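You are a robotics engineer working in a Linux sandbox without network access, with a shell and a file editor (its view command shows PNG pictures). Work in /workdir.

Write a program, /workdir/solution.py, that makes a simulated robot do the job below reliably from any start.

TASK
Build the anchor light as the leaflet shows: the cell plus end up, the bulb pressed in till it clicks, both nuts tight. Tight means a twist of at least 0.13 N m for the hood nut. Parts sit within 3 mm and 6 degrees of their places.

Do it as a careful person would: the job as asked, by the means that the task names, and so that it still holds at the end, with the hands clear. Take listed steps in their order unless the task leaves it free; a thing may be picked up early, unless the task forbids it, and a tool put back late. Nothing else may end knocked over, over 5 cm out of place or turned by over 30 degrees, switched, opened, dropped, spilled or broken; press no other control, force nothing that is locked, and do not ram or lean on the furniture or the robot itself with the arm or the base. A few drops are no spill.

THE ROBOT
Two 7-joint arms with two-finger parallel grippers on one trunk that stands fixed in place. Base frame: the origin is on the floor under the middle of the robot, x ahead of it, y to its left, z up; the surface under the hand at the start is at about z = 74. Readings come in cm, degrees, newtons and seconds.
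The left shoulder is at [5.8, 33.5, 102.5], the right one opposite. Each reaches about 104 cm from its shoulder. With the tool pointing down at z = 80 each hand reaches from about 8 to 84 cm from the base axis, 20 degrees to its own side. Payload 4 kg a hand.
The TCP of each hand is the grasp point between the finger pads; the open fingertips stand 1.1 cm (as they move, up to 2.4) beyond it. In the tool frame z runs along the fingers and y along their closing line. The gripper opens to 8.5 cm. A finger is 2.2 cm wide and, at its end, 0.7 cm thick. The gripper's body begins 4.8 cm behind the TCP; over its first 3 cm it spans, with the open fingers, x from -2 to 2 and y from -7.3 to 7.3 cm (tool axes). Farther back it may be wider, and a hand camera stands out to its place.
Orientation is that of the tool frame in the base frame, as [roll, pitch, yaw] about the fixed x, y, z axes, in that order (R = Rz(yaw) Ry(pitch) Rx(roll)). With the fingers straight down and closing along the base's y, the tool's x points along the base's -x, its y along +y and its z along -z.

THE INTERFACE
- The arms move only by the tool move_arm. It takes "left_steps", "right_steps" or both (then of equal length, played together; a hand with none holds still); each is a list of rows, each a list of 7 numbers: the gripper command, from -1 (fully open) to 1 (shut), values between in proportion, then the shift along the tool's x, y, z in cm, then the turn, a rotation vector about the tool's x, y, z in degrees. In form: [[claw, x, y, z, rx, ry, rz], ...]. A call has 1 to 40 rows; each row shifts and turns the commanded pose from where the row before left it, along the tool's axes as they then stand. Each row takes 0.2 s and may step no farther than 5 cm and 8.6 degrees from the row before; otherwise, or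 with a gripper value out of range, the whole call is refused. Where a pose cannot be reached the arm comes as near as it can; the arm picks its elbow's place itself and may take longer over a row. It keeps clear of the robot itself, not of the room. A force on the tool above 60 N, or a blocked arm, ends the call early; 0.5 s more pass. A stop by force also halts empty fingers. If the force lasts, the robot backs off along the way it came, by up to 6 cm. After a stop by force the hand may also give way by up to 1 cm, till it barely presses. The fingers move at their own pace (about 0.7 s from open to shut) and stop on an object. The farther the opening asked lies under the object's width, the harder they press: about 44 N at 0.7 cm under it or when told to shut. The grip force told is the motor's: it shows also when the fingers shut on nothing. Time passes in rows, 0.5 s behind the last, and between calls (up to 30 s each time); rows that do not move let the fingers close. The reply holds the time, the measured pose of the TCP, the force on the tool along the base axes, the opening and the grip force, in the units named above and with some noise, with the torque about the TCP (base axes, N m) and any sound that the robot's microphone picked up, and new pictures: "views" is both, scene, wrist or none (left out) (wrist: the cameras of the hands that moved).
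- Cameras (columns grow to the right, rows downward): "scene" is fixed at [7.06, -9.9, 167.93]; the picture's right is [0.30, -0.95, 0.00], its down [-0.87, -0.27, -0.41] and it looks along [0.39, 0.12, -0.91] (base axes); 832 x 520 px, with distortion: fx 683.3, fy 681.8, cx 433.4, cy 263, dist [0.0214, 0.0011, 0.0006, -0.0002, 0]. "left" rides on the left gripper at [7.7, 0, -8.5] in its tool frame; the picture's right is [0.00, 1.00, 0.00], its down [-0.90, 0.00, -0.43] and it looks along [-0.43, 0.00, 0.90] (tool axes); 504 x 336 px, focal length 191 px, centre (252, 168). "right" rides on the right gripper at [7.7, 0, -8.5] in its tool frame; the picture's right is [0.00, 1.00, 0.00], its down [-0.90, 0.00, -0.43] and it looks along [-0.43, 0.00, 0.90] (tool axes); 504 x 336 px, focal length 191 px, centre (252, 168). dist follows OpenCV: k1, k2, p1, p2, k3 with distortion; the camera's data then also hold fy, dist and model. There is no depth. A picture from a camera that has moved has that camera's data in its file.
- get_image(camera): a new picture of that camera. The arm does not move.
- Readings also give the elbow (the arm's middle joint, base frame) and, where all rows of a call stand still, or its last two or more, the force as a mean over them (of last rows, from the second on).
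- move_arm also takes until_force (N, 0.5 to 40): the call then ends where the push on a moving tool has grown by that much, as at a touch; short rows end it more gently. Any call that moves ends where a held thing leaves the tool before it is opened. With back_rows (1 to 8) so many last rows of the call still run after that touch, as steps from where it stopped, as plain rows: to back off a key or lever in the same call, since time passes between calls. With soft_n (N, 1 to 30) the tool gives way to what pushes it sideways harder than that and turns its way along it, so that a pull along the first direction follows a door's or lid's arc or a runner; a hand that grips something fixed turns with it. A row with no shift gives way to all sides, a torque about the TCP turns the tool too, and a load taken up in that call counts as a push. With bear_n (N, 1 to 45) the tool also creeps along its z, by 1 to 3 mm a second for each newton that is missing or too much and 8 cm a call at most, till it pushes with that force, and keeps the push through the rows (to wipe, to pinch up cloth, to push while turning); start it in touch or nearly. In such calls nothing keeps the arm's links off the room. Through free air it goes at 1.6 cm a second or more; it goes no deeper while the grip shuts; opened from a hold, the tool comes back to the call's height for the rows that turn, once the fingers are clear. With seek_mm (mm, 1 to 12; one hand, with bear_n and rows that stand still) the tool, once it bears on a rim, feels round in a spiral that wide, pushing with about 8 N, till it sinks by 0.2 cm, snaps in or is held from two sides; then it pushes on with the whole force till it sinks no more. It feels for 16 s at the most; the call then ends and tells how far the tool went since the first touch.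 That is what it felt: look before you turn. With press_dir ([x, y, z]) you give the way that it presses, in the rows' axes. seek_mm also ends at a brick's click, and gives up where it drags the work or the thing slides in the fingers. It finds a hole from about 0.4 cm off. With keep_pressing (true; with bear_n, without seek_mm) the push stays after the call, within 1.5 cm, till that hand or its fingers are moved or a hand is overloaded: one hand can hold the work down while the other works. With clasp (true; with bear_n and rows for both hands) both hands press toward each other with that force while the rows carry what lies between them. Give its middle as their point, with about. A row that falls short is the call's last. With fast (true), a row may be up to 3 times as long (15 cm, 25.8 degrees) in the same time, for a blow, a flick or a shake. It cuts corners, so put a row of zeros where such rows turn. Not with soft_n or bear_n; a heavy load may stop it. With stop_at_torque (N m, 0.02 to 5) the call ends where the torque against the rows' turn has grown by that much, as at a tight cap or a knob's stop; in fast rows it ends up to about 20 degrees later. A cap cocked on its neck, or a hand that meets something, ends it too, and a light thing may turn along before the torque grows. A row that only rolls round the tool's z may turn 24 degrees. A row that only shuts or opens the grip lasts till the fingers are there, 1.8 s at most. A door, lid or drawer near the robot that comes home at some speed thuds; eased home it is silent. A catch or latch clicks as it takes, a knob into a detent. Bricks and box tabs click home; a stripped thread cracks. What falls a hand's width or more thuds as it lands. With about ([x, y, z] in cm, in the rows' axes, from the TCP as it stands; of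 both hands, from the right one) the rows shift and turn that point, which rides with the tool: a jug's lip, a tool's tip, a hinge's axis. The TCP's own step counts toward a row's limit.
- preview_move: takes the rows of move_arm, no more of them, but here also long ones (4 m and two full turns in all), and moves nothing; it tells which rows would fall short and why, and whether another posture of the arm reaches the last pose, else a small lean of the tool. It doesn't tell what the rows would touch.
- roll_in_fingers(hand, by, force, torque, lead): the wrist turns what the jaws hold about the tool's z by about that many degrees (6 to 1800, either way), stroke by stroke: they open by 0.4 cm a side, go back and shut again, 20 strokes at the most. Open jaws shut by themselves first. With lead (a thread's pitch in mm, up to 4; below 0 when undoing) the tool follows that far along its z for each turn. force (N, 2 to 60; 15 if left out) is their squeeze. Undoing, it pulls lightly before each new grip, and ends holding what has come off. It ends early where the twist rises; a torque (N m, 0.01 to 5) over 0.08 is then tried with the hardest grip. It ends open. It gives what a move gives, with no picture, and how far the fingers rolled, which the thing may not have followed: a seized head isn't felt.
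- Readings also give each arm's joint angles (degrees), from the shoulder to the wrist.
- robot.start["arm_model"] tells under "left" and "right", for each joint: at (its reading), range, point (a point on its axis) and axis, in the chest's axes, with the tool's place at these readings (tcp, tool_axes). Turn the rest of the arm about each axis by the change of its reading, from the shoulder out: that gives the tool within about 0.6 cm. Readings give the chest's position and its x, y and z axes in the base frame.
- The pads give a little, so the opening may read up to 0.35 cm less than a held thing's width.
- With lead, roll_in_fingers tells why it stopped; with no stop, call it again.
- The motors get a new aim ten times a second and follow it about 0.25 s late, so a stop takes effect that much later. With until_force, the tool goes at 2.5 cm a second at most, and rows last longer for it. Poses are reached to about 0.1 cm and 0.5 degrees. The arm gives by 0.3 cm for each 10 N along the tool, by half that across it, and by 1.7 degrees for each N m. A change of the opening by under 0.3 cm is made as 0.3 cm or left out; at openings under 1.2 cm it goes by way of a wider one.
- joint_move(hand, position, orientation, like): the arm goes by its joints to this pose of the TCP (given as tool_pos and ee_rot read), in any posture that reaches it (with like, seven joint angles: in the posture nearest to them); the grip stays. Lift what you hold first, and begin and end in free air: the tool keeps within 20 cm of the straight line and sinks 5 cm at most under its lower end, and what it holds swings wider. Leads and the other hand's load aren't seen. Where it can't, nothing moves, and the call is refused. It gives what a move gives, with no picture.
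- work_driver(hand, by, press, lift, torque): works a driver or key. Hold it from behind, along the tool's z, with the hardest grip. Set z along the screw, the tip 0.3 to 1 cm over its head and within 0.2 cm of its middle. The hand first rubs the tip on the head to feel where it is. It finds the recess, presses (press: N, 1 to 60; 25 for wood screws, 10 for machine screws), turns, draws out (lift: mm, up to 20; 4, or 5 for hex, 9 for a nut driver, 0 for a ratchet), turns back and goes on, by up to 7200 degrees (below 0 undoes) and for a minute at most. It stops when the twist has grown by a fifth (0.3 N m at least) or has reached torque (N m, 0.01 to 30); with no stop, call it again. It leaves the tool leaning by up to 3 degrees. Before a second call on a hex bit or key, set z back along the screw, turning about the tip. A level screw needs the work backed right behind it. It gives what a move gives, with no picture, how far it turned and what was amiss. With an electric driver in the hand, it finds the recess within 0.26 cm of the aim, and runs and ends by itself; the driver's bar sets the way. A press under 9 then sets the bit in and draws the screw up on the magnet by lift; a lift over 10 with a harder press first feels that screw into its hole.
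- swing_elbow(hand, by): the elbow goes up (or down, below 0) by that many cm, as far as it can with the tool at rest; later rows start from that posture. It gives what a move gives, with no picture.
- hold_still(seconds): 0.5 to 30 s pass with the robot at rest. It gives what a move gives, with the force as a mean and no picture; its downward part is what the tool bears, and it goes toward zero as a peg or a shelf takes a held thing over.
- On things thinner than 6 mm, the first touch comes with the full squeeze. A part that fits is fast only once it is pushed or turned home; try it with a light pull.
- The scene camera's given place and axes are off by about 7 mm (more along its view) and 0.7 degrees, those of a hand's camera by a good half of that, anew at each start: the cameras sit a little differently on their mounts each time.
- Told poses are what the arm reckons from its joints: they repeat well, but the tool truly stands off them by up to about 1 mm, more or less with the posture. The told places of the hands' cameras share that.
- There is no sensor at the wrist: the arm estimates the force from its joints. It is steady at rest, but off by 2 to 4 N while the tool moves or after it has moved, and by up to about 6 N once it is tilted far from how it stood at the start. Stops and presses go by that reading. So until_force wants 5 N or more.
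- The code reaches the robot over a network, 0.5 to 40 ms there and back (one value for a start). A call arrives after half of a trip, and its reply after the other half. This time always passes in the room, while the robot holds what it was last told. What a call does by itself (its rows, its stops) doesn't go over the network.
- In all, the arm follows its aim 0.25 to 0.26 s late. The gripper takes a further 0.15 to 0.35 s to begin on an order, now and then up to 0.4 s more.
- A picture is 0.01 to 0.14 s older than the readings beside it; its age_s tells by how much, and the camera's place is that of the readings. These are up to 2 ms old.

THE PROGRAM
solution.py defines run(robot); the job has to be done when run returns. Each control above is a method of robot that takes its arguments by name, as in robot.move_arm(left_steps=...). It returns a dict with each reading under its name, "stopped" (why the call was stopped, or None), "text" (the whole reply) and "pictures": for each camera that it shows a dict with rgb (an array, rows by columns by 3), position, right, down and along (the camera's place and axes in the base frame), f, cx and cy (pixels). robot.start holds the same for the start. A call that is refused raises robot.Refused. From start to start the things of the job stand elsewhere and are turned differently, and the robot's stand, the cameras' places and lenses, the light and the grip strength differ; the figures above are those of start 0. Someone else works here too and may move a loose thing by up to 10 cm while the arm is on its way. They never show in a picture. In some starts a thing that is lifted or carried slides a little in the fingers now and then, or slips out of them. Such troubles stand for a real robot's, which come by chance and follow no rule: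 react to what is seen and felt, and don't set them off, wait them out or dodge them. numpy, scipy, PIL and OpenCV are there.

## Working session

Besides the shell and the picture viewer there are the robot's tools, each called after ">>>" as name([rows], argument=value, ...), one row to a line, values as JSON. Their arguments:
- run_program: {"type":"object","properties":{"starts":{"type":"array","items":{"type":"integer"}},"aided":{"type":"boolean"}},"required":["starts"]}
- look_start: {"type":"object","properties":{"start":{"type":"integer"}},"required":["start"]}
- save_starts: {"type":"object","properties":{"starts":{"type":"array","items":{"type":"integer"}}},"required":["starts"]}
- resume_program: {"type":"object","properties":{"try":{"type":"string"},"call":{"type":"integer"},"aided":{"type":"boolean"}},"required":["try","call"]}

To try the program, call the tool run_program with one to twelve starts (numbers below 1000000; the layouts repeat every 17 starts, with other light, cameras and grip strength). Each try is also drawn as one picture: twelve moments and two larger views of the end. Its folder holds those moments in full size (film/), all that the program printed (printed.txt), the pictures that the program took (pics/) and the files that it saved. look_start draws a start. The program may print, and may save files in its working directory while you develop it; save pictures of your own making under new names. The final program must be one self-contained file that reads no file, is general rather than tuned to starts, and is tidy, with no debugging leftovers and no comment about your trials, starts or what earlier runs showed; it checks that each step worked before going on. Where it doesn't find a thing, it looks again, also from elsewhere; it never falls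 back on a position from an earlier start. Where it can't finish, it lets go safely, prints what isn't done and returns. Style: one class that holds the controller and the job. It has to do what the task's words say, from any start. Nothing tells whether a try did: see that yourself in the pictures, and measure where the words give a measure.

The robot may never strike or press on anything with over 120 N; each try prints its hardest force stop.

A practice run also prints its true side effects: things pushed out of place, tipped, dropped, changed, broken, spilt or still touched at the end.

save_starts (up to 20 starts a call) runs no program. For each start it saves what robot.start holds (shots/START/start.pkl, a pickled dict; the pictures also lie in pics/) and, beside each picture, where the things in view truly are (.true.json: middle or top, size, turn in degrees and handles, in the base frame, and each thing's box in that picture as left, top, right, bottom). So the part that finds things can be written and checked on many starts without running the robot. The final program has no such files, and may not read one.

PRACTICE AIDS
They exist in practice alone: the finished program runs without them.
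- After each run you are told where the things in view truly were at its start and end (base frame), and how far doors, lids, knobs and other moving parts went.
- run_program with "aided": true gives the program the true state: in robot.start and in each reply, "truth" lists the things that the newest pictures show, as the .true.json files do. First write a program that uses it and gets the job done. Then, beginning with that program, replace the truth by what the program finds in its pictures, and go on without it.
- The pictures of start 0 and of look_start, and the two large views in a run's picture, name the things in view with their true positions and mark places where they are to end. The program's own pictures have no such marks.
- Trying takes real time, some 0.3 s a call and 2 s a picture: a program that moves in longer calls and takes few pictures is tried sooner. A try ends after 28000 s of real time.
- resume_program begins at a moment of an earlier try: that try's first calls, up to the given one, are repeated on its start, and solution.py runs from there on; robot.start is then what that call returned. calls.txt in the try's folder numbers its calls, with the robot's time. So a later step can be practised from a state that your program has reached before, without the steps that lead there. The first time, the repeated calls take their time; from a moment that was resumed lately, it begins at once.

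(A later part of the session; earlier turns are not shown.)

```bash
cd /workdir; cat src/b2_image.py src/c_motion.py src/d_calib.py
```

```text
# ---------------------------------------------------------------------------------- pictures

def sample(image, pixels):
    """An image's values at an array of (column, row) positions."""
    flat = np.asarray(pixels, np.float32).reshape(-1, 2)
    padded = np.resize(flat, (len(flat) // 1024 + 1, 1024, 2))
    values = cv2.remap(image, padded, None, cv2.INTER_LINEAR, borderMode=cv2.BORDER_REPLICATE)
    return values.reshape(-1, *image.shape[2:])[:len(flat)].reshape(*pixels.shape[:-1],
                                                                   *image.shape[2:])


def hidden(points, eye, shape):
    """Which points an eye cannot see because a solid of the shape lies between."""
    result = np.zeros(len(points), bool)
    rays = unit(points - eye)
    for piece in shape:
        way = piece.middle - eye
        near = (rays @ way) ** 2 > way @ way - piece.radius ** 2
        if piece.paint not in ('hole', 'bore') and near.any():
            outside = points[near] @ piece.planes[:, :3].T + piece.planes[:, 3] + 0.04
            rate = (eye - points[near]) @ piece.planes[:, :3].T
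            share = -outside / np.where(rate == 0, 1e-9, rate)
            result[near] |= (np.where(rate < 0, share, 0).max(1, initial=0)
                             < np.where(rate >= 0, share, 1).min(1, initial=1))
    return result


def bright_line(image, pixels, normals, reach):
    """How far along each normal a thin bright line lies, and how much brighter it is."""
    offsets = np.arange(-reach - 2, reach + 2.1, 0.25)
    places = pixels[:, None] + normals[:, None] * offsets[:, None]
    profile = sample(cv2.GaussianBlur(image, (0, 0), 0.7), places)
    ridge = profile[:, 8:-8] - np.maximum(profile[:, :-16], profile[:, 16:])
    weights = np.maximum(ridge - 0.3 * ridge.max(1, keepdims=True), 0) + 1e-9
    weights *= abs(offsets[8:-8] - offsets[8:-8][ridge.argmax(1), None]) < 1.5
    return weights @ offsets[8:-8] / weights.sum(1), ridge.max(1)


def picture_maps(rgb, balance):
    """What the fits need of a picture: its slopes, their directions, and its paints."""
    rgb = cv2.GaussianBlur(rgb, (0, 0), 0.7)
    clipped, burnt = rgb[..., 0] > 247, (rgb > (247, 247, 195)).all(2)
    red, green, blue = cv2.split(rgb * balance)
    grey = (red + green + blue) / 3
    layers = np.dstack([0.7 * grey, 1.2 * (red - green), 0.8 * (green - blue)])
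    scale = 8 * (cv2.GaussianBlur(grey, (0, 0), 4) + 20)[..., None]
    dx, dy = (cv2.Sobel(layers, -1, *order) / scale for order in ((1, 0), (0, 1)))
    xx, yy, xy = (cv2.GaussianBlur((a * b).sum(2), (0, 0), 0.8)
                  for a, b in ((dx, dx), (dy, dy), (dx, dy)))
    grain = np.dstack([xx - yy, 2 * xy]) / (xx + yy + 0.015 ** 2)[..., None]
    red, green, blue = (np.log(layer + 8) for layer in (red, green, blue))
    colour = np.dstack([blue - green, red - green + 0.4 * (blue - green), green])
    density = {}
    for paint, (mean, spread) in PAINTS.items():
        errors = (colour - mean) / spread
        errors[clipped, 1] = errors[clipped, 1].clip(0)     # it may be redder than it looks
        density[paint] = np.exp(-0.5 * (errors ** 2).sum(2)) / np.prod(spread)
    density['yellow'][burnt] = density['pale'][burnt] = 100
    ground = density['board'] + density['wood']
    paints = {paint: (own / (own + ground + 20)).astype(np.float32) for paint, own in density.items()}
    paints['none'] = (ground / (ground + 20)).astype(np.float32)
    return Record(dx=dx, dy=dy, grain=grain, paints=paints)


def nearest_edge(maps, pixels, normals, reach):
    """How far along each normal the nearest strong edge lies, and how clear it is (0 to 1)."""
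    offsets = np.linspace(-2.5, 2.5, 21) * reach
    places = pixels[:, None] + normals[:, None] * offsets[:, None]
    dx, dy = sample(maps.dx, places), sample(maps.dy, places)
    nx, ny = normals.T[..., None, None]
    square, along = ((dx * nx + dy * ny) ** 2).sum(2), ((dx * ny - dy * nx) ** 2).sum(2)
    weights = np.maximum(square - along, 0) * np.exp(-0.5 * (offsets / reach) ** 2) + 1e-12
    peak = weights.max(1)
    return weights @ offsets / weights.sum(1), np.sqrt(peak / (peak + 0.03 ** 2))


def features(name, eye):
    """What an eye sees of a shape: points along its edges with their steps, and painted points.

    The points of the paint 'none' lie just outside its outline.
    """
    shape, edges, faces, around = SHAPES[name], [], [], []
    for piece in shape:
        sight = eye - piece.points
        left, right = (sight * piece.left).sum(1), (sight * piece.right).sum(1)
        outline = left * right < 0
        edges.append(np.hstack([piece.points, piece.steps])[outline | piece.crease & (left > 0)])
        face = piece.points[~piece.crease & (left > 0.3 * length(eye))][::7]
        faces.append((piece.paint, face[~hidden(face, eye, shape)]))
        around.append((piece.points + 0.35 * unit(piece.left + piece.right))[outline][::3])
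    edges, around = np.vstack(edges), np.vstack(around)
    edges = edges[(length(edges[:, 3:], axis=1) > 0.05) & ~hidden(edges[:, :3], eye, shape)]
    return edges[:, :3], edges[:, 3:], faces + [('none', around[~hidden(2 * around - eye, eye, shape)])]


class AnchorLightBuilder:
    """Holds the robot's controls, what is known of the things on the table, and the job."""

    def __init__(self, robot):
        self.robot = robot
        self.readings = dict(robot.start)
        self.opening = {hand: self.gap(hand) for hand in SIDE}
        self.mount = {}
        for hand in SIDE:
            picture, camera = robot.start['pictures'][hand], np.eye(4)
            camera[:3] = np.array([picture[k] for k in ('right', 'down', 'along', 'position')]).T
            self.mount[hand] = inverse(self.tool(hand)) @ camera
        self.green = {}         # the board's colour in each camera, to balance its pictures by
        self.board = None       # the pose of the middle of the board's top
        self.things = []        # the board's fixtures, the base and the parts
        self.light = []         # the base and the parts that are seated on it
        self.held = None        # the part in the fingers
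        self.snapped = False    # whether the part in work has been heard to click

    # ------------------------------------------------------------------------------ the arms

    def call(self, control, **arguments):
        reply = getattr(self.robot, control)(**arguments)
        self.readings.update(reply)
        self.snapped |= 'heard: snap' in reply['text']
        return reply

    def tool(self, hand):
        turn = Rotation.from_euler('xyz', self.readings[hand + '_ee_rot'], degrees=True)
        return pose(self.readings[hand + '_tool_pos'], turn.as_rotvec(degrees=True))

    def gap(self, hand):
        return self.readings[hand + '_finger_gap']

    def rows(self, hand, path, step, turn):
        """The rows of move_arm that lead from the tool's pose through the poses of a path."""
        rows, last = [], self.tool(hand)
        for end in path:
            for tool in between(hand, last, end, step, turn):
                rows.append(row(self.opening[hand], inverse(last) @ tool))
                last = tool
        return rows

    def move(self, hand, *path, step=3.5, turn=8.0, **options):
        """Moves through some poses. Only a touch that the options ask for may end it early."""
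        rows = self.rows(hand, path, step, turn)
        for first in range(0, len(rows), 40):
            reply = self.call('move_arm', **{hand + '_steps': rows[first:first + 40]}, **options)
            if reply['stopped']:
                break
        if reply['stopped'] and not (options and 'asked' in reply['stopped']):
            raise RuntimeError(f'the {hand} arm stopped: {reply["stopped"]}')
        return reply

    def grip(self, hand, opening):
        self.opening[hand] = opening
        self.move(hand, self.tool(hand))

    def lower(self, hand, end, step, force):
        """Goes down to a pose or to a touch; returns how far above the pose the tool ends."""
        self.move(hand, end, step=step, until_force=force)
        return self.tool(hand)[2, 3] - end[2, 3]

    def lift(self, hand, height):
        self.move(hand, shifted(self.tool(hand), z=height), step=1.2)

    def reachable(self, hand, *path):
        self.make_way(hand)
        rows = self.rows(hand, path, 25, 35)
        try:
            reply = self.robot.preview_move(**{hand + '_steps': rows})
        except self.robot.Refused:
            return False
        return 'every row is in reach' in reply['text']

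    def ground(self, points):
        """The height of the board or table under some points."""
        on_board = (abs(carry(inverse(self.board), points)[..., :2]) < BOARD_HALF).all(-1)
        return np.where(on_board, BOARD_Z, TABLE_Z)

    def obstacles(self, *ignored):
        """Points on everything that stands up from the board or table."""
        edge = np.linspace(-1, 1, 81)
        rim = np.vstack([box(edge, (-1, 1), (0,)), box((-1, 1), edge, (0,))]) * (*BOARD_HALF, 0)
        return np.vstack([carry(self.board, rim)]
                         + [carry(thing.pose, CLOUDS[thing.name]) for thing in self.things
                            if not any(thing is other for other in (self.held, *ignored))])

    def room(self, shape, tools, obstacles):
        """How near each piece of a shape comes, at some poses, to the obstacles, ground or leaflet.

        It counts up to ROOMY. A finger's height over the ground is well known and counts threefold.
        """
        rooms = np.full(len(shape), ROOMY)
        for tool in tools:
            points = carry(inverse(tool), obstacles)
            for i, piece in enumerate(shape):
                corners = carry(tool, piece.corners)
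                behind = carry(inverse(self.board), corners)[:, 0] - LEAFLET_FOOT
                leaflet = np.maximum(LEAFLET_SLOPE * (corners[:, 2] - TABLE_Z) - behind,
                                     corners[:, 2].min() - LEAFLET_TOP).min()
                height = (corners[:, 2] - self.ground(corners)).min() * (3 if piece.paint == 'finger' else 1)
                near = points[((points > piece.corners.min(0) - rooms[i])
                               & (points < piece.corners.max(0) + rooms[i])).all(1)]
                rooms[i] = min(rooms[i], leaflet, height, distance(piece, near) if len(near) else ROOMY)
                if rooms[i] <= 0:
                    return rooms
        return rooms

    def outline(self, hand):
        """The hand as it is now, with what it holds."""
        shape = hand_shape(round(self.gap(hand), 1))
        if self.held is not None:
            shape = shape + [solid('load', carry(self.held.in_hand, CLOUDS[self.held.name][::3]))]
        return shape

    def route(self, hand, end):
        """The lowest poses over the tool and over an end between which it is clear of everything."""
        shape, obstacles = self.outline(hand), self.obstacles()
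        corners = np.vstack([piece.corners for piece in shape])
        for height in (7.5, 10.5, 13.5, 16, 18, 21, 24, 28):
            ends = [shifted(tool, z=max(0, BOARD_Z + height - carry(tool, corners)[:, 2].min()))
                    for tool in (self.tool(hand), end)]
            if self.room(shape, between(hand, *ends, 1.5, 6), obstacles).min() > 1.5:
                break
        return ends

    def travel(self, hand, end):
        """Goes to a pose by a safe way, with the other arm out of the way."""
        self.make_way(hand)
        up, over = self.route(hand, end)
        self.move(hand, up, over, over)
        if over[2, 3] > end[2, 3] and self.lower(hand, end, 0.5, 12) > 0.5:
            raise RuntimeError(f'the {hand} hand met something on its way down')

    def make_way(self, hand):
        self.park('right' if hand == 'left' else 'left')

    def park(self, hand):
        """Takes an arm to its own side, high over the table, with its elbow up."""
        rest = pose((40, 48 * SIDE[hand], 108), (0, 0, 90 * SIDE[hand])) @ DOWN
        if length(self.tool(hand)[:3, 3] - rest[:3, 3]) < 2:
            return
        if self.board is None:
            here = self.tool(hand)
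            self.move(hand, shifted(here, x=min(0, 42 - here[0, 3]), z=110 - here[2, 3]))
        else:
            self.move(hand, *self.route(hand, rest), rest)
        if self.board is None or self.readings[hand + '_elbow'][2] < 130:
            angles = Rotation.from_matrix(rest[:3, :3]).as_euler('xyz', degrees=True)
            self.call('joint_move', hand=hand, position=rest[:3, 3].tolist(),
                      orientation=angles.tolist(), like=ELBOW_UP)

    # --------------------------------------------------------------------------- the cameras

    def look(self, hand):
        """A picture from a hand's camera, with the hand at rest."""
        self.call('hold_still', seconds=0.5)
        picture = self.robot.get_image(camera=hand)['pictures'][hand]
        return Record(hand=hand, tool=self.tool(hand), gap=self.gap(hand), f=picture['f'],
                      centre=np.array([picture['cx'], picture['cy']]) - 0.5,
                      rgb=picture['rgb'].astype(np.float32), maps=None)

    def camera(self, view):
        return view.tool @ self.mount[view.hand]

    def pixels(self, view, points):
        seen = carry(inverse(self.camera(view)), points)
        return seen[..., :2] / np.maximum(seen[..., 2:], 0.01) * view.f + view.centre

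    def across(self, view, points, steps):
        """Where the points of an edge lie in a picture, the edge's normals and its steps' lengths."""
        pixels = self.pixels(view, points)
        along = (self.pixels(view, points + 0.01 * steps) - pixels) * 100
        return pixels, unit(along)[..., ::-1] * (1, -1), length(along, axis=-1)

    def screens(self, view, things):
        """The poses and shapes of the fingers and of some things, as they may block a view."""
        return ([(view.tool, hand_shape(round(view.gap, 1))[:5])]
                + [(thing.pose, SHAPES[thing.name]) for thing in things])

    def in_sight(self, view, points, things=()):
        """Which points are in the picture and hidden neither by the fingers nor by some things."""
        pixels, eye = self.pixels(view, points), self.camera(view)[:3, 3]
        seen = ((pixels > 3) & (pixels < np.array(view.rgb.shape[1::-1]) - 4)).all(-1)
        for frame, shape in self.screens(view, things):
            back = inverse(frame)
            seen[seen] = ~hidden(carry(back, points[seen]), carry(back, eye), shape)
        return seen

    def find_board(self, view):
        """The board's rough pose from the green in a picture, or None."""
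        cells = np.stack(np.meshgrid(np.arange(10, 100, 0.5), np.arange(-60, 60, 0.5), BOARD_Z), -1)
        cells = cells.reshape(240, 180, 3)
        red, green, blue = sample(view.rgb, self.pixels(view, cells)).transpose(2, 0, 1)
        seen = self.in_sight(view, cells.reshape(-1, 3)).reshape(cells.shape[:2])
        votes = np.where((green > 1.04 * red) & (green > blue), 1, -1).astype(np.float32) * seen
        offsets = np.stack(np.meshgrid(*[np.arange(-30, 30.1, 0.5)] * 2, 0), -1).reshape(121, 121, 3)
        best = 0.4, None
        for yaw in range(-20, 21, 2):
            mask = (abs(carry(yawed(-yaw), offsets)[..., :2]) <= BOARD_HALF).all(-1)
            match = cv2.filter2D(votes, -1, (mask / mask.sum()).astype(np.float32),
                                 borderType=cv2.BORDER_CONSTANT)
            if match.max() > best[0]:
                best = match.max(), pose(cells.reshape(-1, 3)[match.argmax()], (0, 0, yaw))
        return best[1]

    def calibrate(self, hand, views):
        """Fits the board's pose and the camera's place on the hand to the board's white line."""
        edge, told, rough = np.linspace(-0.97, 0.97, 70), self.mount[hand], self.board
        line = np.vstack([box(edge, (-1, 1), (0,)), box((-1, 1), edge, (0,))]) * (*LINE_HALF, 0)
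        steps = np.repeat([[1, 0, 0], [0, 1, 0]], 2 * len(edge), axis=0)

        def misses(values):
            self.mount[hand] = told @ pose(values[:3], values[3:6])
            self.board = rough @ pose((*values[6:8], 0), (0, 0, values[8]))
            return np.concatenate(
                [((self.pixels(view, carry(self.board, points)) - pixels) * normals).sum(1)
                 for view, points, pixels, normals in found] + [values[:6]])

        values = np.zeros(9)
        for reach in (10, 7, 4, 3, 2, 2):
            found, points = [], carry(self.board, line)
            for view in views:
                pixels, normals, _ = self.across(view, points, steps @ self.board[:3, :3].T)
                offsets, strength = bright_line(view.rgb[..., 2], pixels, normals, reach)
                good = self.in_sight(view, points) & (strength > 8)
                found.append((view, line[good], (pixels + normals * offsets[:, None])[good],
                              normals[good]))
            values = least_squares(misses, values, loss='cauchy', f_scale=reach / 7).x
            errors = abs(misses(values))
        if len(errors) < 200 or np.median(errors) > 0.5:
            self.mount[hand], self.board = told, rough
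            raise RuntimeError(f'the {hand} camera does not make out the line round the board')
        field = carry(self.board, box(*[np.linspace(-0.9, 0.9, 20)] * 2, (0,)) * (*BOARD_HALF, 0))
        self.green[hand] = np.median(np.vstack(
            [sample(view.rgb, self.pixels(view, field))[self.in_sight(view, field)]
             for view in views]), axis=0)
```

```bash
cd /workdir; cat src/e_find.py src/f_locate.py
```

```text
    # ------------------------------------------------------------------------ finding things

    def maps(self, view):
        if view.maps is None:
            view.maps = picture_maps(view.rgb, BOARD_RGB / self.green[view.hand])
        return view.maps

    def others(self, thing):
        return [other for other in self.things if other is not thing]

    def sighting(self, thing, view):
        """The edges and painted points of a thing that a view shows, in the base frame."""
        points, steps, faces = features(thing.name, carry(inverse(thing.pose), self.camera(view)[:3, 3]))
        paints = np.array([paint for paint, face in faces for _ in face])
        everything = carry(thing.pose, np.vstack([points] + [face for _, face in faces]))
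        seen = self.in_sight(view, everything, self.others(thing))
        edge, face = seen[:len(points)], seen[len(points):]
        return Record(points=everything[:len(points)][edge], steps=steps[edge] @ thing.pose[:3, :3].T,
                      faces=everything[len(points):][face], paints=paints[face])

    def likeness(self, thing, views, offsets=np.zeros((1, 3))):
        """How well the views show a thing's edges and paints (up to 1), for some shifts of it."""
        sums, counts = np.zeros((3, len(offsets))), np.array([15.0, 5.0, 5.0])
        for view in views:
            seen, maps = self.sighting(thing, view), self.maps(view)
            _, normals, lengths = self.across(view, seen.points, seen.steps)
            grain = sample(maps.grain, self.pixels(view, seen.points + offsets[:, None]))
            wanted = np.c_[normals[:, 0] ** 2 - normals[:, 1] ** 2, 2 * normals.prod(1)]
            sums[0] += (grain * wanted).sum(2) @ lengths
            counts[0] += lengths.sum()
            for paint in set(seen.paints):
                pixels = self.pixels(view, seen.faces[seen.paints == paint] + offsets[:, None])
                sums[1 + (paint == 'none')] += sample(maps.paints[paint], pixels).sum(1)
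                counts[1 + (paint == 'none')] += pixels.shape[1]
        return (np.array([0.55, 0.3, 0.15]) / counts) @ sums

    def fit(self, things, views, slack, frame):
        """Moves some things, as one, so that their edges lie on those in the views.

        slack tells how far they may be expected to move and turn along and about a frame's axes.
        """
        values = np.zeros(6)
        places = [inverse(frame) @ thing.pose for thing in things]
        for reach in (1.8, 1.4, 1.2, 1, 1, 0.8, 0.8):
            rows, wanted = [np.diag(1 / np.array(slack))], [-values / slack]
            for thing, view in product(things, views):
                seen = self.sighting(thing, view)
                pixels, normals, lengths = self.across(view, seen.points, seen.steps)
                offsets, clarity = nearest_edge(self.maps(view), pixels, normals, reach)
                weights = clarity * np.sqrt(np.minimum(lengths, 3) / (1 + (offsets / reach) ** 2))
                arms = np.radians(seen.points - frame[:3, 3])
                ways = [*frame[:3, :3].T, *[np.cross(axis, arms) for axis in frame[:3, :3].T]]
                rates = [((self.pixels(view, seen.points + 0.01 * way) - pixels) * normals).sum(1)
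                         for way in ways]
                rows.append(np.array(rates).T * 100 * weights[:, None])
                wanted.append(1.4 * offsets * weights)
            values += np.linalg.lstsq(np.vstack(rows), np.concatenate(wanted), rcond=None)[0]
            for thing, place in zip(things, places):
                thing.pose = frame @ pose(values[:3], values[3:]) @ place

    def resting(self, name, place, tilt, yaw):
        """The pose in which a part rests with its middle over a place, perhaps on the board's edge."""
        above = pose((place[0], place[1], 0))
        turned = yawed(yaw) @ pitched(tilt) @ pose((0, 0, -HEIGHTS[name] / 2))
        points = carry(turned, np.vstack([CLOUDS[name]] + [piece.corners for piece in SHAPES[name]]))
        points[:, 2] = self.ground(carry(above, points)) - points[:, 2]
        planes = ConvexHull(points).equations
        planes = planes[planes[:, 2] > 0.05]
        heights = -planes[:, 3] / planes[:, 2]
        lean = np.degrees(np.cross((0, 0, 1), planes[heights.argmin(), :3]))
        if not 4 < length(lean) < 25 or tilt == 90 and abs(lean @ turned[:3, 2]) > 4:
            return shifted(above, z=heights.min()) @ turned
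        return shifted(above, z=heights.min()) @ pose(turn=lean) @ turned

    def settle(self, part, views):
        """Fits a resting part to the views and returns its likeness."""
        level = min(abs(tilt_of(part) - tilt) for tilt in (0, 90, 180)) < 3
        shifts = box(*[np.linspace(-0.4, 0.4, 9)] * 2, (0,))
        part.pose = shifted(part.pose, *shifts[self.likeness(part, views, shifts).argmax()])
        self.fit([part], views, LEVEL if level else LEANING, pose(centre(part)))
        for other in self.others(part):
            if max(overlap(part, other), overlap(other, part)) > 0.35:
                return 0.0
        return self.likeness(part, views)[0]

    def spots(self, part, views, around, radius):
        """The places, the best first, where the views show most of a part's paint."""
        facts, steps = PARTS[part.name], np.arange(-radius, radius + 0.1, 0.4)
        cells = box(steps + around[0], steps + around[1], (0,))
        cells[:, 2] = self.ground(cells) + facts.level
        total, count = np.zeros(len(cells)), np.full(len(cells), 0.7)
        for view in views:
            free = np.pad(np.ones(np.array(view.rgb.shape[:2]) - 2, np.float32), 1)
            for frame, shape in self.screens(view, self.others(part)):
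                for piece in shape:
                    corners = self.pixels(view, carry(frame, piece.corners)).clip(-2000, 2000)
                    cv2.fillConvexPoly(free, cv2.convexHull(corners.round().astype(np.int32)), 0)
            pixels, eye = self.pixels(view, cells), self.camera(view)[:3, 3]
            behind = eye + (cells - eye) * (eye[2] - TABLE_Z) / (eye[2] - cells[:, 2:])
            weights = sample(free, pixels) * (carry(inverse(self.board), behind)[:, 0] < LEAFLET_FOOT)
            total += weights * sample(self.maps(view).paints[facts.paint], pixels)
            count += weights
        heat, size = (total / count).reshape(len(steps), -1), RADII[part.name] / 0.4
        heat = cv2.GaussianBlur(heat, (0, 0), 0.6 * size) - 0.8 * cv2.GaussianBlur(heat, (0, 0), 1.5 * size)
        peaks = np.flatnonzero((heat == cv2.dilate(heat, np.ones((7, 7))))
                               & (heat > max(0.03, 0.3 * heat.max())))
        return cells[peaks[np.argsort(-heat.flat[peaks])][:8]]

    def search(self, part, views, around, radius):
        """Gives a part the pose near some place that the views bear out best; returns its likeness."""
        def trial(near, place, tilt, yaw, step, count):
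            shifts = box(*[step * np.arange(-count, count + 1)] * 2, (0,))
            shifts[:, 2] = self.ground(place + shifts) - self.ground(place)
            part.pose = self.resting(part.name, place, tilt, yaw)
            scores = self.likeness(part, near, shifts)
            return Record(score=scores.max(), place=place + shifts[scores.argmax()], tilt=tilt,
                          yaw=yaw, near=near)

        guesses, fits = [], [Record(score=0.0, pose=part.pose)]
        for spot in [centre(part), *self.spots(part, views, around, radius)]:
            near = [view for view in views if self.in_sight(view, spot[None], self.others(part))[0]]
            near = sorted(near, key=lambda view: length(self.camera(view)[:3, 3] - spot))[:4]
            for tilt in PARTS[part.name].tilts:
                yaws = range(0, 360, 24) if tilt == 90 else range(0, 180, 12) if part.name in EARED else [0]
                reach = 14 if part.name == 'lens' and tilt == 0 else 5
                guesses += [trial(near, spot, tilt, yaw, 0.25, reach) for yaw in yaws]
        guesses.sort(key=lambda guess: -guess.score)
        for guess in guesses[:5] + list({guess.tilt: guess for guess in guesses[::-1]}.values()):
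            turns = (-8, -4, 0, 4, 8) if guess.tilt == 90 or part.name in EARED else (0,)
            guess = max((trial(guess.near, guess.place, guess.tilt, guess.yaw + turn, 0.1, 4)
                         for turn in turns), key=lambda guess: guess.score)
            part.pose = self.resting(part.name, guess.place, guess.tilt, guess.yaw)
            fits.append(Record(score=self.settle(part, guess.near), pose=part.pose))
        best = max(fits, key=lambda fit: fit.score)
        part.pose = best.pose
        return best.score


    def survey(self, spread=1.0):
        """Pictures of the whole work area from both hands, whose cameras it calibrates as well."""
        views = []
        for hand, side in SIDE.items():
            self.opening[hand], own = FULL_GAP, []
            if self.board is None:
                self.seek_board(hand)
            for x, y, yaw in ((-6, 5, 10), (-3, 21, 25), (-3, 17, 100), (2, 14, 180), (-3, 8, 250)):
                tool = pose(carry(self.board, (x, y * side * spread, 23)), (0, 0, yaw * side)) @ DOWN
                if self.reachable(hand, tool):
                    self.travel(hand, tool)
                    own.append(self.look(hand))
            if hand not in self.green:
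                self.calibrate(hand, own)
            views += own
        return views

    def seek_board(self, hand):
        self.make_way(hand)
        for x, y in ((42, 8), (36, -4), (48, 16), (50, 0)):
            tool = pose((x, y * SIDE[hand], 105), (0, 0, 20 * SIDE[hand])) @ DOWN
            self.move(hand, tool, tool)
            self.board = self.find_board(self.look(hand))
            if self.board is not None:
                return
        raise RuntimeError('the board is not to be seen')

    def take_stock(self):
        """Finds the board, the base and the parts; returns the parts in the leaflet's order."""
        views = self.survey()
        self.light = [Record(name='base', pose=self.board @ yawed(90))]
        self.things = [Record(name='fixtures', pose=self.board), *self.light]
        if self.settle(self.light[0], views) < LIKELY:
            raise RuntimeError('the base is not in its nest')
        parts = [Record(name=name, pose=None) for name in ORDER]
        for part in sorted(parts, key=lambda part: -RADII[part.name]):
            self.discover(part, views)
        return parts

    def discover(self, part, views):
        """Looks for a part all over a survey; it stays unknown if no place is likely."""
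        self.things, part.pose = self.others(part), self.board
        if self.search(part, views, self.board[:2, 3], 48) > LIKELY - 0.04:
            self.things.append(part)
        else:
            part.pose = None

    def inspect(self, part):
        """Takes close pictures of a part's last known place from two directions."""
        place, obstacles, options, views = centre(part), self.obstacles(), [], []
        for hand, yaw, height in product(SIDE, range(0, 271, 30), (14, 19, 24)):
            tool = pose((*place[:2], BOARD_Z + height), (0, 0, yaw * SIDE[hand])) @ DOWN @ pose((-1.5, 0, 0))
            view = Record(hand=hand, tool=tool, gap=FULL_GAP)
            eye, blocked = self.camera(view)[:3, 3], 0.0
            for frame, shape in self.screens(view, self.others(part)):
                back = inverse(frame)
                blocked += hidden(carry(back, place + ring(1, 0, corners=8)), carry(back, eye), shape).mean()
            options.append((strain(hand, tool) + 4 * blocked + 0.15 * height, view))
        for cost, view in sorted(options, key=lambda option: option[0]):
            if (cost < np.inf and len(views) < 2
                    and all(seen.tool[:3, 0] @ view.tool[:3, 0] < 0.3 for seen in views)
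                    and self.room(hand_shape(FULL_GAP), [view.tool], obstacles).min() > 1.5
                    and self.reachable(view.hand, view.tool)):
                self.opening[view.hand] = FULL_GAP
                self.travel(view.hand, view.tool)
                views.append(self.look(view.hand))
        return views

    def locate(self, part):
        """Finds where a loose part is now, close by its last place or else anywhere."""
        for spread in (1.0, 1.5, 0.6, None):
            for _ in range(2 if part.pose is not None else 0):
                views, last = self.inspect(part), centre(part)
                likeness = self.search(part, views, last, 13)
                if likeness > LIKELY and length(centre(part) - last) < 3:
                    return self.keep_track(views, part)
            if spread:
                views = self.survey(spread)
                self.keep_track(views, part)
                self.discover(part, views)
        raise LookupError(f'the {part.name} is not to be found')

    def keep_track(self, views, known):
        """Follows the other loose parts, where the views show that they have been moved."""
        for part in self.others(known):
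            if part.name in PARTS and not any(part is seated for seated in self.light):
                last, middle = part.pose, centre(part)
                near = [view for view in views if length(view.tool[:3, 3] - middle) < 27
                        and self.in_sight(view, middle[None], self.others(part))[0]]
                if (near and self.likeness(part, near)[0] < 0.3
                        and self.search(part, views, middle, 13) < LIKELY + 0.05):
                    part.pose = last
```

```bash
cd /workdir; cat src/g_plan.py; cat dev/tail.py dev/mk.sh dev/lg.sh
```

```text
    # ------------------------------------------------------------------------------ planning

    def seats(self, part, hand):
        """The poses in which a part is seated. A nut's are those from which a hand can screw it."""
        seat = self.light[0].pose @ pose((0, 0, PARTS[part.name].seat))
        if part.name != 'nut':
            return stances(part.name, seat)
        seats = [seat @ pose((x, 0, 0), (0, 0, 90 * SIDE[hand] - 90 + STROKE / 2)) for x in (-ROD, ROD)]
        return [seat for seat in seats
                if all(length(thing.pose[:3, 3] - seat[:3, 3]) > 2 for thing in self.light)]

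    def free_places(self, part, tilt):
        """Poses in which a part can rest at the emptiest places on the board."""
        obstacles = self.obstacles(part)[:, :2]

        def merit(place):
            place = carry(self.board, place)[:2]
            return min(length(obstacles - place, axis=1).min(), 7) - 0.02 * length(place - centre(part)[:2])

        places = sorted(box((-9, -4.5, 0, 4.5, 9), (-18, -15, -12, 12, 15, 18), (0,)), key=merit)[-5:]
        yaws = (60, 90, 120) if tilt or part.name in EARED else (0,)
        return [stance for place, yaw in product(places, yaws) for stance in stances(
            part.name, self.resting(part.name, carry(self.board, place), tilt, yaw * np.sign(place[1])))]

    def ranked(self, hand, part, hold, choices, plays):
        """The best few of some poses of a part for a hand that holds it so, or comes down to do so.

        Each comes with a cost and with the opening, by one of the plays wider than the part, at
        which the fingers have room there.
        """
        width, obstacles = hold.width, self.obstacles(part)
        options = [Record(pose=choice, tool=choice @ hold.tool) for choice in choices]
        options = [option for option in options if option.tool[2, 2] < -0.3]
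        for option in options:
            option.cost = (strain(hand, option.tool) + strain(hand, shifted(option.tool, z=12))
                           + 4 * (1 + option.tool[2, 2]) ** 2)
        best = []
        for option in sorted(options, key=lambda option: option.cost):
            if option.cost >= (best[2].cost if len(best) > 2 else np.inf):
                break
            shut = self.room(hand_shape(width), [option.tool], obstacles)
            column = [shifted(option.tool, z=z) for z in (0, 1, 2.5, 4.5, 7, 10, 14)]
            for play in plays if shut.min() > 0.1 else ():
                rooms = np.minimum(shut, self.room(hand_shape(round(width + play, 1)), column, obstacles))
                if rooms.min() > 0.1:
                    cost = (option.cost + 1.5 * (plays[0] - play) + 2 * (np.maximum(1.2 - rooms[:2], 0) ** 2).sum()
                            + 2 * ((ROOMY - rooms[2:]) ** 2).sum())
                    best.append(Record(pose=option.pose, tool=option.tool, cost=cost, opening=width + play, rooms=rooms))
            best.sort(key=lambda option: option.cost)
        return best[:3]

    def plan(self, part):
        """How to pick a part up and where to take it.

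        That is its seat, if one hold will do for both. Otherwise it is first stood up at a free
        place or, failing that, laid down there so that it can be stood up next.
        """
        picks = [(hand, hold, self.ranked(hand, part, hold, stances(part.name, part.pose), (2.2, 1.1, 0.5)))
                 for hand, hold in product(SIDE, holds(part.name))]
        for tilt in (None, 0, 90):
            seats, plans = tilt is None, []
            places = [] if seats else self.free_places(part, tilt)
            for hand, hold, starts in picks:
                if starts and (hold.seats or not seats):
                    choices = self.seats(part, hand) if seats else places
                    plans += [Record(hand=hand, hold=hold, start=start, end=end, seats=seats)
                              for end in self.ranked(hand, part, hold, choices, (1.2, 0.7))
                              for start in starts]
            for plan in sorted(plans, key=lambda plan: plan.start.cost + plan.end.cost)[:15]:
                path = [shifted(stop.tool, z=z) for stop in (plan.start, plan.end) for z in (14, 0, 14)]
                if self.reachable(plan.hand, *path):
                    return plan
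        raise RuntimeError(f'no hand can get at the {part.name}')


# ---- development logging
import pickle, sys, time, traceback
np.set_printoptions(precision=2,suppress=True,linewidth=220)
LOG=open('log.txt','w'); VIEWS=[]; TRUTH={}; NC=[0]
def log(*a): LOG.write(' '.join(map(str,a))+'\n'); LOG.flush()
def tr(thing):
    c=[t for t in TRUTH.get('last',[]) if t['name'].split()[-1]==thing.name]
    if not c or thing.pose is None: return ''
    t=min(c,key=lambda t:length(centre(thing)-t['centre']))
    return f"err {centre(thing)-t['centre']} tilt {tilt_of(thing):.0f}/{t['tilt']}"+(f" yaw {wrap(2*(heading(thing.pose[:,0])-t['yaw']))/2:.1f}" if thing.name in('base','deck','hood') else '')
class Dev(AnchorLightBuilder):
    def call(self,control,**a):
        r=super().call(control,**a); NC[0]+=1
        h=a.get('hand') or ('left' if 'left_steps' in a else 'right' if 'right_steps' in a else None)
        snd=[l for l in r['text'].splitlines() if 'heard' in l]
        if h and (r['stopped'] or snd or 'bear_n' in a or 'stop_at_torque' in a or control!='move_arm'):
            log('    ',control,{k:v for k,v in a.items() if 'steps' not in k and k not in('position','orientation','like','press_dir')},h,self.tool(h)[:3,3],'F',r[h+'_force'],'Tz',r[h+'_torque'][2],'g',self.gap(h),'t',r['time'],'|',(r['stopped'] or '')[:75],snd)
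        return r
    def look(self,hand):
        self.call('hold_still',seconds=0.5); r=self.robot.get_image(camera=hand); p=r['pictures'][hand]; TRUTH['last']=r.get('truth') or []
        v=Record(hand=hand,tool=self.tool(hand),gap=self.gap(hand),f=p['f'],centre=np.array([p['cx'],p['cy']])-.5,rgb=p['rgb'].astype(np.float32),maps=None)
        VIEWS.append(dict(hand=hand,tool=v.tool,gap=v.gap,png=cv2.imencode('.png',p['rgb'])[1],truth=TRUTH['last'],tag=traceback.extract_stack()[-2].name,time=self.readings['time'],
            things=[(t.name,t.pose.copy(),getattr(t,'in_hand',None) if t is self.held else None,any(t is s for s in self.light)) for t in self.things]))
        return v
    def search(self,part,views,around,radius):
        t0=time.time(); s=super().search(part,views,around,radius); log(f'  search {part.name} r{radius} v{len(VIEWS)-1} {s:.2f}',centre(part),f'tilt {tilt_of(part):.0f}',tr(part),f'{time.time()-t0:.1f}s'); return s
    def settle(self,part,views):
        s=super().settle(part,views)
        if traceback.extract_stack()[-2].name!='search': log(f'  settle {part.name} v{len(VIEWS)-1} {s:.2f}',centre(part),tr(part))
        return s
    def fit(self,things,views,slack,axes):
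        before=things[0].pose.copy(); c0=centre(things[0]); super().fit(things,views,slack,axes); who=traceback.extract_stack()[-2].name
        if who!='settle': log(f'  fit/{who} {things[0].name} v{len(VIEWS)-1} {self.likeness(things[0],views)[0]:.2f} moved',(centre(things[0])-c0)@axes[:3,:3],turn_of(things[0].pose@inverse(before))@axes[:3,:3],tr(things[0]))
    def plan(self,part):
        t0=time.time(); p=super().plan(part)
        d=lambda o:f'{o.tool[:3,3]} lean {np.degrees(np.arccos(min(1,-o.tool[2,2]))):.0f} yaw {swing_twist(p.hand,o.tool)[3]:.0f} cost {o.cost:.1f} open {o.opening:.1f}'
        log(f'PLAN {part.name} {p.hand} seats={p.seats}',d(p.start),'->',d(p.end),f'{time.time()-t0:.1f}s t={self.readings["time"]}'); return p
    def reachable(self,hand,*path):
        r=super().reachable(hand,*path)
        if not r: log('    unreachable',hand,path[-1][:3,3],round(swing_twist(hand,path[-1])[3]))
        return r
    def check_grip(self,part):
        log('    gap',self.gap(part.hand),self.readings[part.hand+'_gripper_force'],'Tz',self.readings[part.hand+'_torque'][2],'yaw %.0f'%swing_twist(part.hand,self.tool(part.hand))[3]); super().check_grip(part)
    def lower(self,hand,end,step,force):
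        r=super().lower(hand,end,step,force)
        if sys._getframe(1).f_code.co_name!='travel': log(f'    lower {r:.2f}',self.tool(hand)[:2,3]-end[:2,3])
        return r
    def likeness(self,thing,views,offsets=np.zeros((1,3))):
        r=super().likeness(thing,views,offsets)
        if sys._getframe(2).f_code.co_name=='seen': log(f'  confirm {thing.name} v{len(VIEWS)-1} {r.max():.2f}',tr(thing))
        return r
    def recover(self):
        log('TROUBLE',traceback.format_exc().splitlines()[-1],self.readings['time']); super().recover()
    def twist(self,nut):
        r=super().twist(nut); log('  TWIST',round(r),self.readings['time']); return r
    def release(self,part,opening):
        super().release(part,opening)
        if sys._getframe(1).f_code.co_name=='tighten':
            self.look(part.hand); log('  state',' ; '.join(f"{t['name'][-4:]} {t['centre']} y{t['yaw']:.0f} t{t['tilt']}" for t in TRUTH['last'] if t['name'].split()[-1] in('nut','hood','base')))
def run(robot):
    b=Dev(robot)
    try: b.build()
    finally:
        log('END',b.readings['time'],NC)
        pickle.dump(dict(views=VIEWS,mount=b.mount,green=b.green,board=b.board),open('views.pkl','wb'))
#!/bin/sh
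cd /workdir; if [ "$1" = final ]; then cat src/*.py > solution.py; else cat src/*.py dev/tail.py $1 > solution.py; fi; python3 -c "import ast;ast.parse(open('solution.py').read())"
#!/bin/sh
sed 's/stopped in row/row/; s/(left hand)://; s/(right hand)://; s/the force on the tool changed.*\[/force [/; s/move_arm //; s/stop_at_torque/tq/; s/until_force/uf/; s/ \[\]$//; s/  */ /g' | cut -c1-${1:-190}
```

```bash
cd /workdir; cat src/h_job.py
```

```text
    # ------------------------------------------------------------------------ handling parts

    def in_fingers(self, part):
        return (self.readings[part.hand + '_gripper_force'] > 6
                and abs(self.gap(part.hand) - part.hold.width) < 0.45)

    def check_grip(self, part):
        if not self.in_fingers(part):
            raise RuntimeError(f'the {part.name} is not in the fingers')

    def pick(self, part, plan):
        """Takes a last look at a part from just above it, grips it and lifts it."""
        hand = part.hand = plan.hand
        part.pose, part.hold = plan.start.pose, plan.hold
        self.opening[hand], last = plan.start.opening, centre(part)
        self.travel(hand, shifted(plan.start.tool, z=4))
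        if self.settle(part, [self.look(hand)]) < LIKELY - 0.07 or length(centre(part) - last) > 0.45:
            raise RuntimeError(f'the {part.name} has been moved')
        tool = part.pose @ plan.hold.tool
        self.move(hand, shifted(tool, z=3))
        if self.lower(hand, tool, 0.4, 8) > 0.3:
            raise RuntimeError(f'the fingers met something beside the {part.name}')
        part.in_hand = inverse(self.tool(hand)) @ part.pose
        part.in_hand[1, 3] = inverse(plan.hold.tool)[1, 3]
        self.grip(hand, plan.hold.width - PARTS[part.name].squeeze)
        self.check_grip(part)
        self.held = part
        self.lift(hand, 7)
        self.check_grip(part)

    def aim(self, part, goal, height):
        """Carries the held part over a goal and sees there how it sits in the fingers."""
        self.travel(part.hand, shifted(goal, z=height) @ inverse(part.in_hand))
        return self.watch(part)

    def watch(self, part):
        """Sees how the held part sits in the fingers, in which it may have slid."""
        view = self.look(part.hand)
        self.check_grip(part)
        part.pose = view.tool @ part.in_hand
        slides = box((0,), (0,), np.linspace(-1.2, 1.2, 25))
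        doubt = np.where(abs(slides[:, 2]) > 0.05, 0.07 + 0.06 * abs(slides[:, 2]), 0)
        part.pose = shifted(part.pose, *slides[(self.likeness(part, [view], slides) - doubt).argmax()])
        self.fit([part], [view], IN_HAND, view.tool @ pose((0, 0, fingertip(view.gap) - 0.7)))
        part.in_hand = inverse(view.tool) @ part.pose
        return view

    def release(self, part, opening):
        self.held = None
        self.grip(part.hand, opening)
        self.lift(part.hand, 5)

    def put_down(self, part, end):
        """Sets the held part down on the board."""
        self.aim(part, end.pose, 3)
        tool = end.pose @ inverse(part.in_hand)
        self.move(part.hand, shifted(tool, z=2))
        self.lower(part.hand, shifted(tool, z=-0.4), 0.2, 6)
        part.pose = end.pose
        self.release(part, end.opening)

    def seat(self, part, end):
        """Lowers the held part into its place on the light; feels for the way in if it catches."""
        hand, base, facts = part.hand, self.light[0], PARTS[part.name]
        place, hover = inverse(base.pose) @ end.pose, facts.entry + 1.5
        for _ in range(3):
            view = self.aim(part, base.pose @ place, hover)
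            self.fit(self.light, [view], NESTED, pose(centre(base)))
            goal = base.pose @ place
            tool = goal @ inverse(part.in_hand)
            self.move(hand, *[shifted(tool, z=facts.entry + 0.8)] * 2)
            deep = shifted(tool, z=-0.8)
            if all(self.lower(hand, deep, 0.25, force) > 0.8 + facts.margin for force in (7, 9)):
                self.bear(hand, 12, seek_mm=3)
                self.lower(hand, shifted(self.tool(hand), z=-facts.entry - 0.8), 0.25, 7)
                self.watch(part)
            self.check_grip(part)
            if self.snapped or abs((self.tool(hand) @ part.in_hand - goal)[2, 3]) < facts.margin:
                part.pose = goal
                return
            self.lift(hand, tool[2, 3] + hover - self.tool(hand)[2, 3])
        raise RuntimeError(f'the {part.name} does not go into its place')

    def bear(self, hand, force, **options):
        """Presses straight down, from where the tool is, with a force."""
        tool = self.tool(hand)
        return self.call('move_arm', **{hand + '_steps': self.rows(hand, [tool] * 6, 1, 1)}, bear_n=force,
                         press_dir=(-tool[2, :3]).tolist(), **options)

    def confirm(self, part):
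        """Looks whether a part that was let go at its seat is there, if need be from other sides."""
        def seen(views):
            shifts = box(*[(-0.1, 0, 0.1)] * 3)
            seated, raised = (self.likeness(part, views, shifts + (0, 0, z)).max() for z in (0, 1.2))
            return seated > max(SEEN_SEATED, raised - 0.05)

        if not seen([self.look(part.hand)]) and not seen(self.inspect(part)):
            raise RuntimeError(f'the {part.name} is not seen in its place')

    def recover(self):
        """Sets down what is still held and takes the hands up and away from the work."""
        part = self.held
        if part is not None and self.in_fingers(part):
            places = self.free_places(part, 0) + self.free_places(part, 90)
            for end in self.ranked(part.hand, part, part.hold, places, (1.2, 0.7))[:1]:
                self.put_down(part, end)
        self.held = None
        for hand in SIDE:
            if self.tool(hand)[2, 3] < 100:
                self.grip(hand, min(self.gap(hand) + 1.0, FULL_GAP))
                self.lift(hand, 6)

    # ------------------------------------------------------------------------------- the job

    def install(self, part):
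        """Gets a part to its seat, starting afresh whenever something goes wrong."""
        troubles = []
        for _ in range(12):
            try:
                self.locate(part)
                plan = self.plan(part)
                self.pick(part, plan)
                if not plan.seats:
                    self.put_down(part, plan.end)
                    continue
                self.seat(part, plan.end)
                if part.name == 'nut':
                    self.start_thread(part)
                self.release(part, plan.end.opening)
                self.confirm(part)
                self.light.append(part)
                return
            except RuntimeError as trouble:
                print(f'Trouble: {trouble}.')
                self.recover()
                troubles.append(str(trouble))
                if troubles.count(str(trouble)) > 3:
                    break
        raise RuntimeError(f'the {part.name} could not be put in place')

    def press(self, bulb):
        """Pushes the bulb down with the shut fingertips, harder and harder, till it clicks."""
        hand = bulb.hand
        tool = (pose(carry(bulb.pose, (0, 0, HEIGHTS['bulb'] + fingertip(0))))
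                @ yawed(heading(self.light[0].pose[:, 0]) - 90 + 90 * SIDE[hand]) @ DOWN)
        self.opening[hand] = 0.0
        self.travel(hand, shifted(tool, z=2))
        self.lower(hand, shifted(tool, z=-0.8), 0.2, 6)
        touch = self.tool(hand)
        for force in (15, 22, 30, 38, 45, 45):
            if not self.snapped:
                self.bear(hand, force)
        if not self.snapped:
            self.move(hand, touch)
            self.move(hand, shifted(touch, z=-1.6), step=0.1)
        self.lift(hand, 6)
        if not self.snapped:
            raise RuntimeError('the bulb has not clicked')

    def spin(self, nut, strokes):
        """Runs a nut down its rod, or up it if strokes is below zero; tells whether it came to bear.

        The fingers keep to the stroke across the line of the rods, where the knob leaves them room.
        """
        hand, shut = nut.hand, nut.hold.width - PARTS['nut'].squeeze
        there, back = (shut, AJAR) if strokes > 0 else (AJAR, shut)
        for _ in range(0, abs(strokes), 3):
            rows, last = [], self.tool(hand)
            for _ in range(3):
                nut.pose = shifted(nut.pose, z=-np.sign(strokes) * PITCH * STROKE / 360)
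                start = nut.pose @ nut.hold.tool
                rows += [row(there), *[row(there, yawed(STROKE / 4))] * 4, row(there),
                         row(back), *[row(back, yawed(-STROKE / 4))] * 4, row(back, inverse(last) @ start)]
                last = start
            guard = {'stop_at_torque': TWIST + 0.1} if strokes > 0 else {}
            if self.call('move_arm', **{hand + '_steps': rows + [row(shut)]}, **guard)['stopped']:
                return True
            self.check_grip(nut)
        return False

    def regrip(self, nut, phase=0.0):
        """Takes a new grip on a nut, some degrees into the stroke."""
        self.grip(nut.hand, AJAR)
        self.move(nut.hand, *[nut.pose @ nut.hold.tool @ yawed(phase)] * 2)
        self.grip(nut.hand, nut.hold.width - PARTS['nut'].squeeze)
        self.check_grip(nut)

    def start_thread(self, nut):
        """Screws a nut down to just over the hood, which one tight nut alone would tip.

        A nut that jams on the way is taken off again.
        """
        self.held = None
        for strokes in range(3, 19, 3):
            if self.spin(nut, 3):
                self.regrip(nut)
                if self.spin(nut, 3):
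                    self.regrip(nut)
                    self.spin(nut, -strokes - 6)
                    self.held = nut
                    self.lift(nut.hand, 4)
                    raise RuntimeError('the nut jams on its thread')

    def twist(self, nut):
        """Turns a nut till it stands the full twist twice running; returns how far that was."""
        hand, phase, total, stands = nut.hand, 0.0, 0.0, 0
        for _ in range(14):
            self.regrip(nut, phase)
            start = self.tool(hand)
            stopped = self.move(hand, start @ yawed(STROKE - phase), stop_at_torque=TWIST)['stopped']
            turned = turn_of(inverse(start) @ self.tool(hand))[2]
            phase, total = (phase + turned) % FLAT, total + turned
            stands = stands + 1 if stopped and turned < 9 else 0
            if stands == 2:
                return total
        raise RuntimeError('a nut does not get tight')

    def tighten(self, nuts):
        """Tightens the nuts by turns, till the work on one has left the other tight."""
        for count, nut in enumerate(nuts[::-1] * 3):
            self.opening[nut.hand] = AJAR
            self.travel(nut.hand, nut.pose @ nut.hold.tool)
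            if count < 2:
                self.spin(nut, 9)
            turned = self.twist(nut)
            self.release(nut, AJAR)
            if count >= 2 and turned < FLAT:
                return
        raise RuntimeError('the nuts do not stay tight')

    def build(self):
        """Does the job; where it cannot go on it lets go safely and tells what is left."""
        left = [f'putting in the {name}' for name in ORDER] + ['tightening the nuts']
        try:
            for hand in sorted(SIDE, key=lambda hand: -SIDE[hand] * self.tool(hand)[1, 3]):
                self.park(hand)
            parts = self.take_stock()
            for part in parts:
                self.snapped = False
                self.install(part)
                if part.name == 'bulb':
                    self.press(part)
                left.pop(0)
            self.tighten(parts[-2:])
            print('The anchor light is built.')
        except (RuntimeError, LookupError, self.robot.Refused) as trouble:
            print(f'Stopping: {trouble}. Not done: {", ".join(left)}.')
        for step in (self.recover, partial(self.park, 'left'), partial(self.park, 'right')):
            try:
                step()
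            except (RuntimeError, self.robot.Refused) as trouble:
                print(f'Trouble in clearing the hands: {trouble}.')


def run(robot):
    AnchorLightBuilder(robot).build()
```

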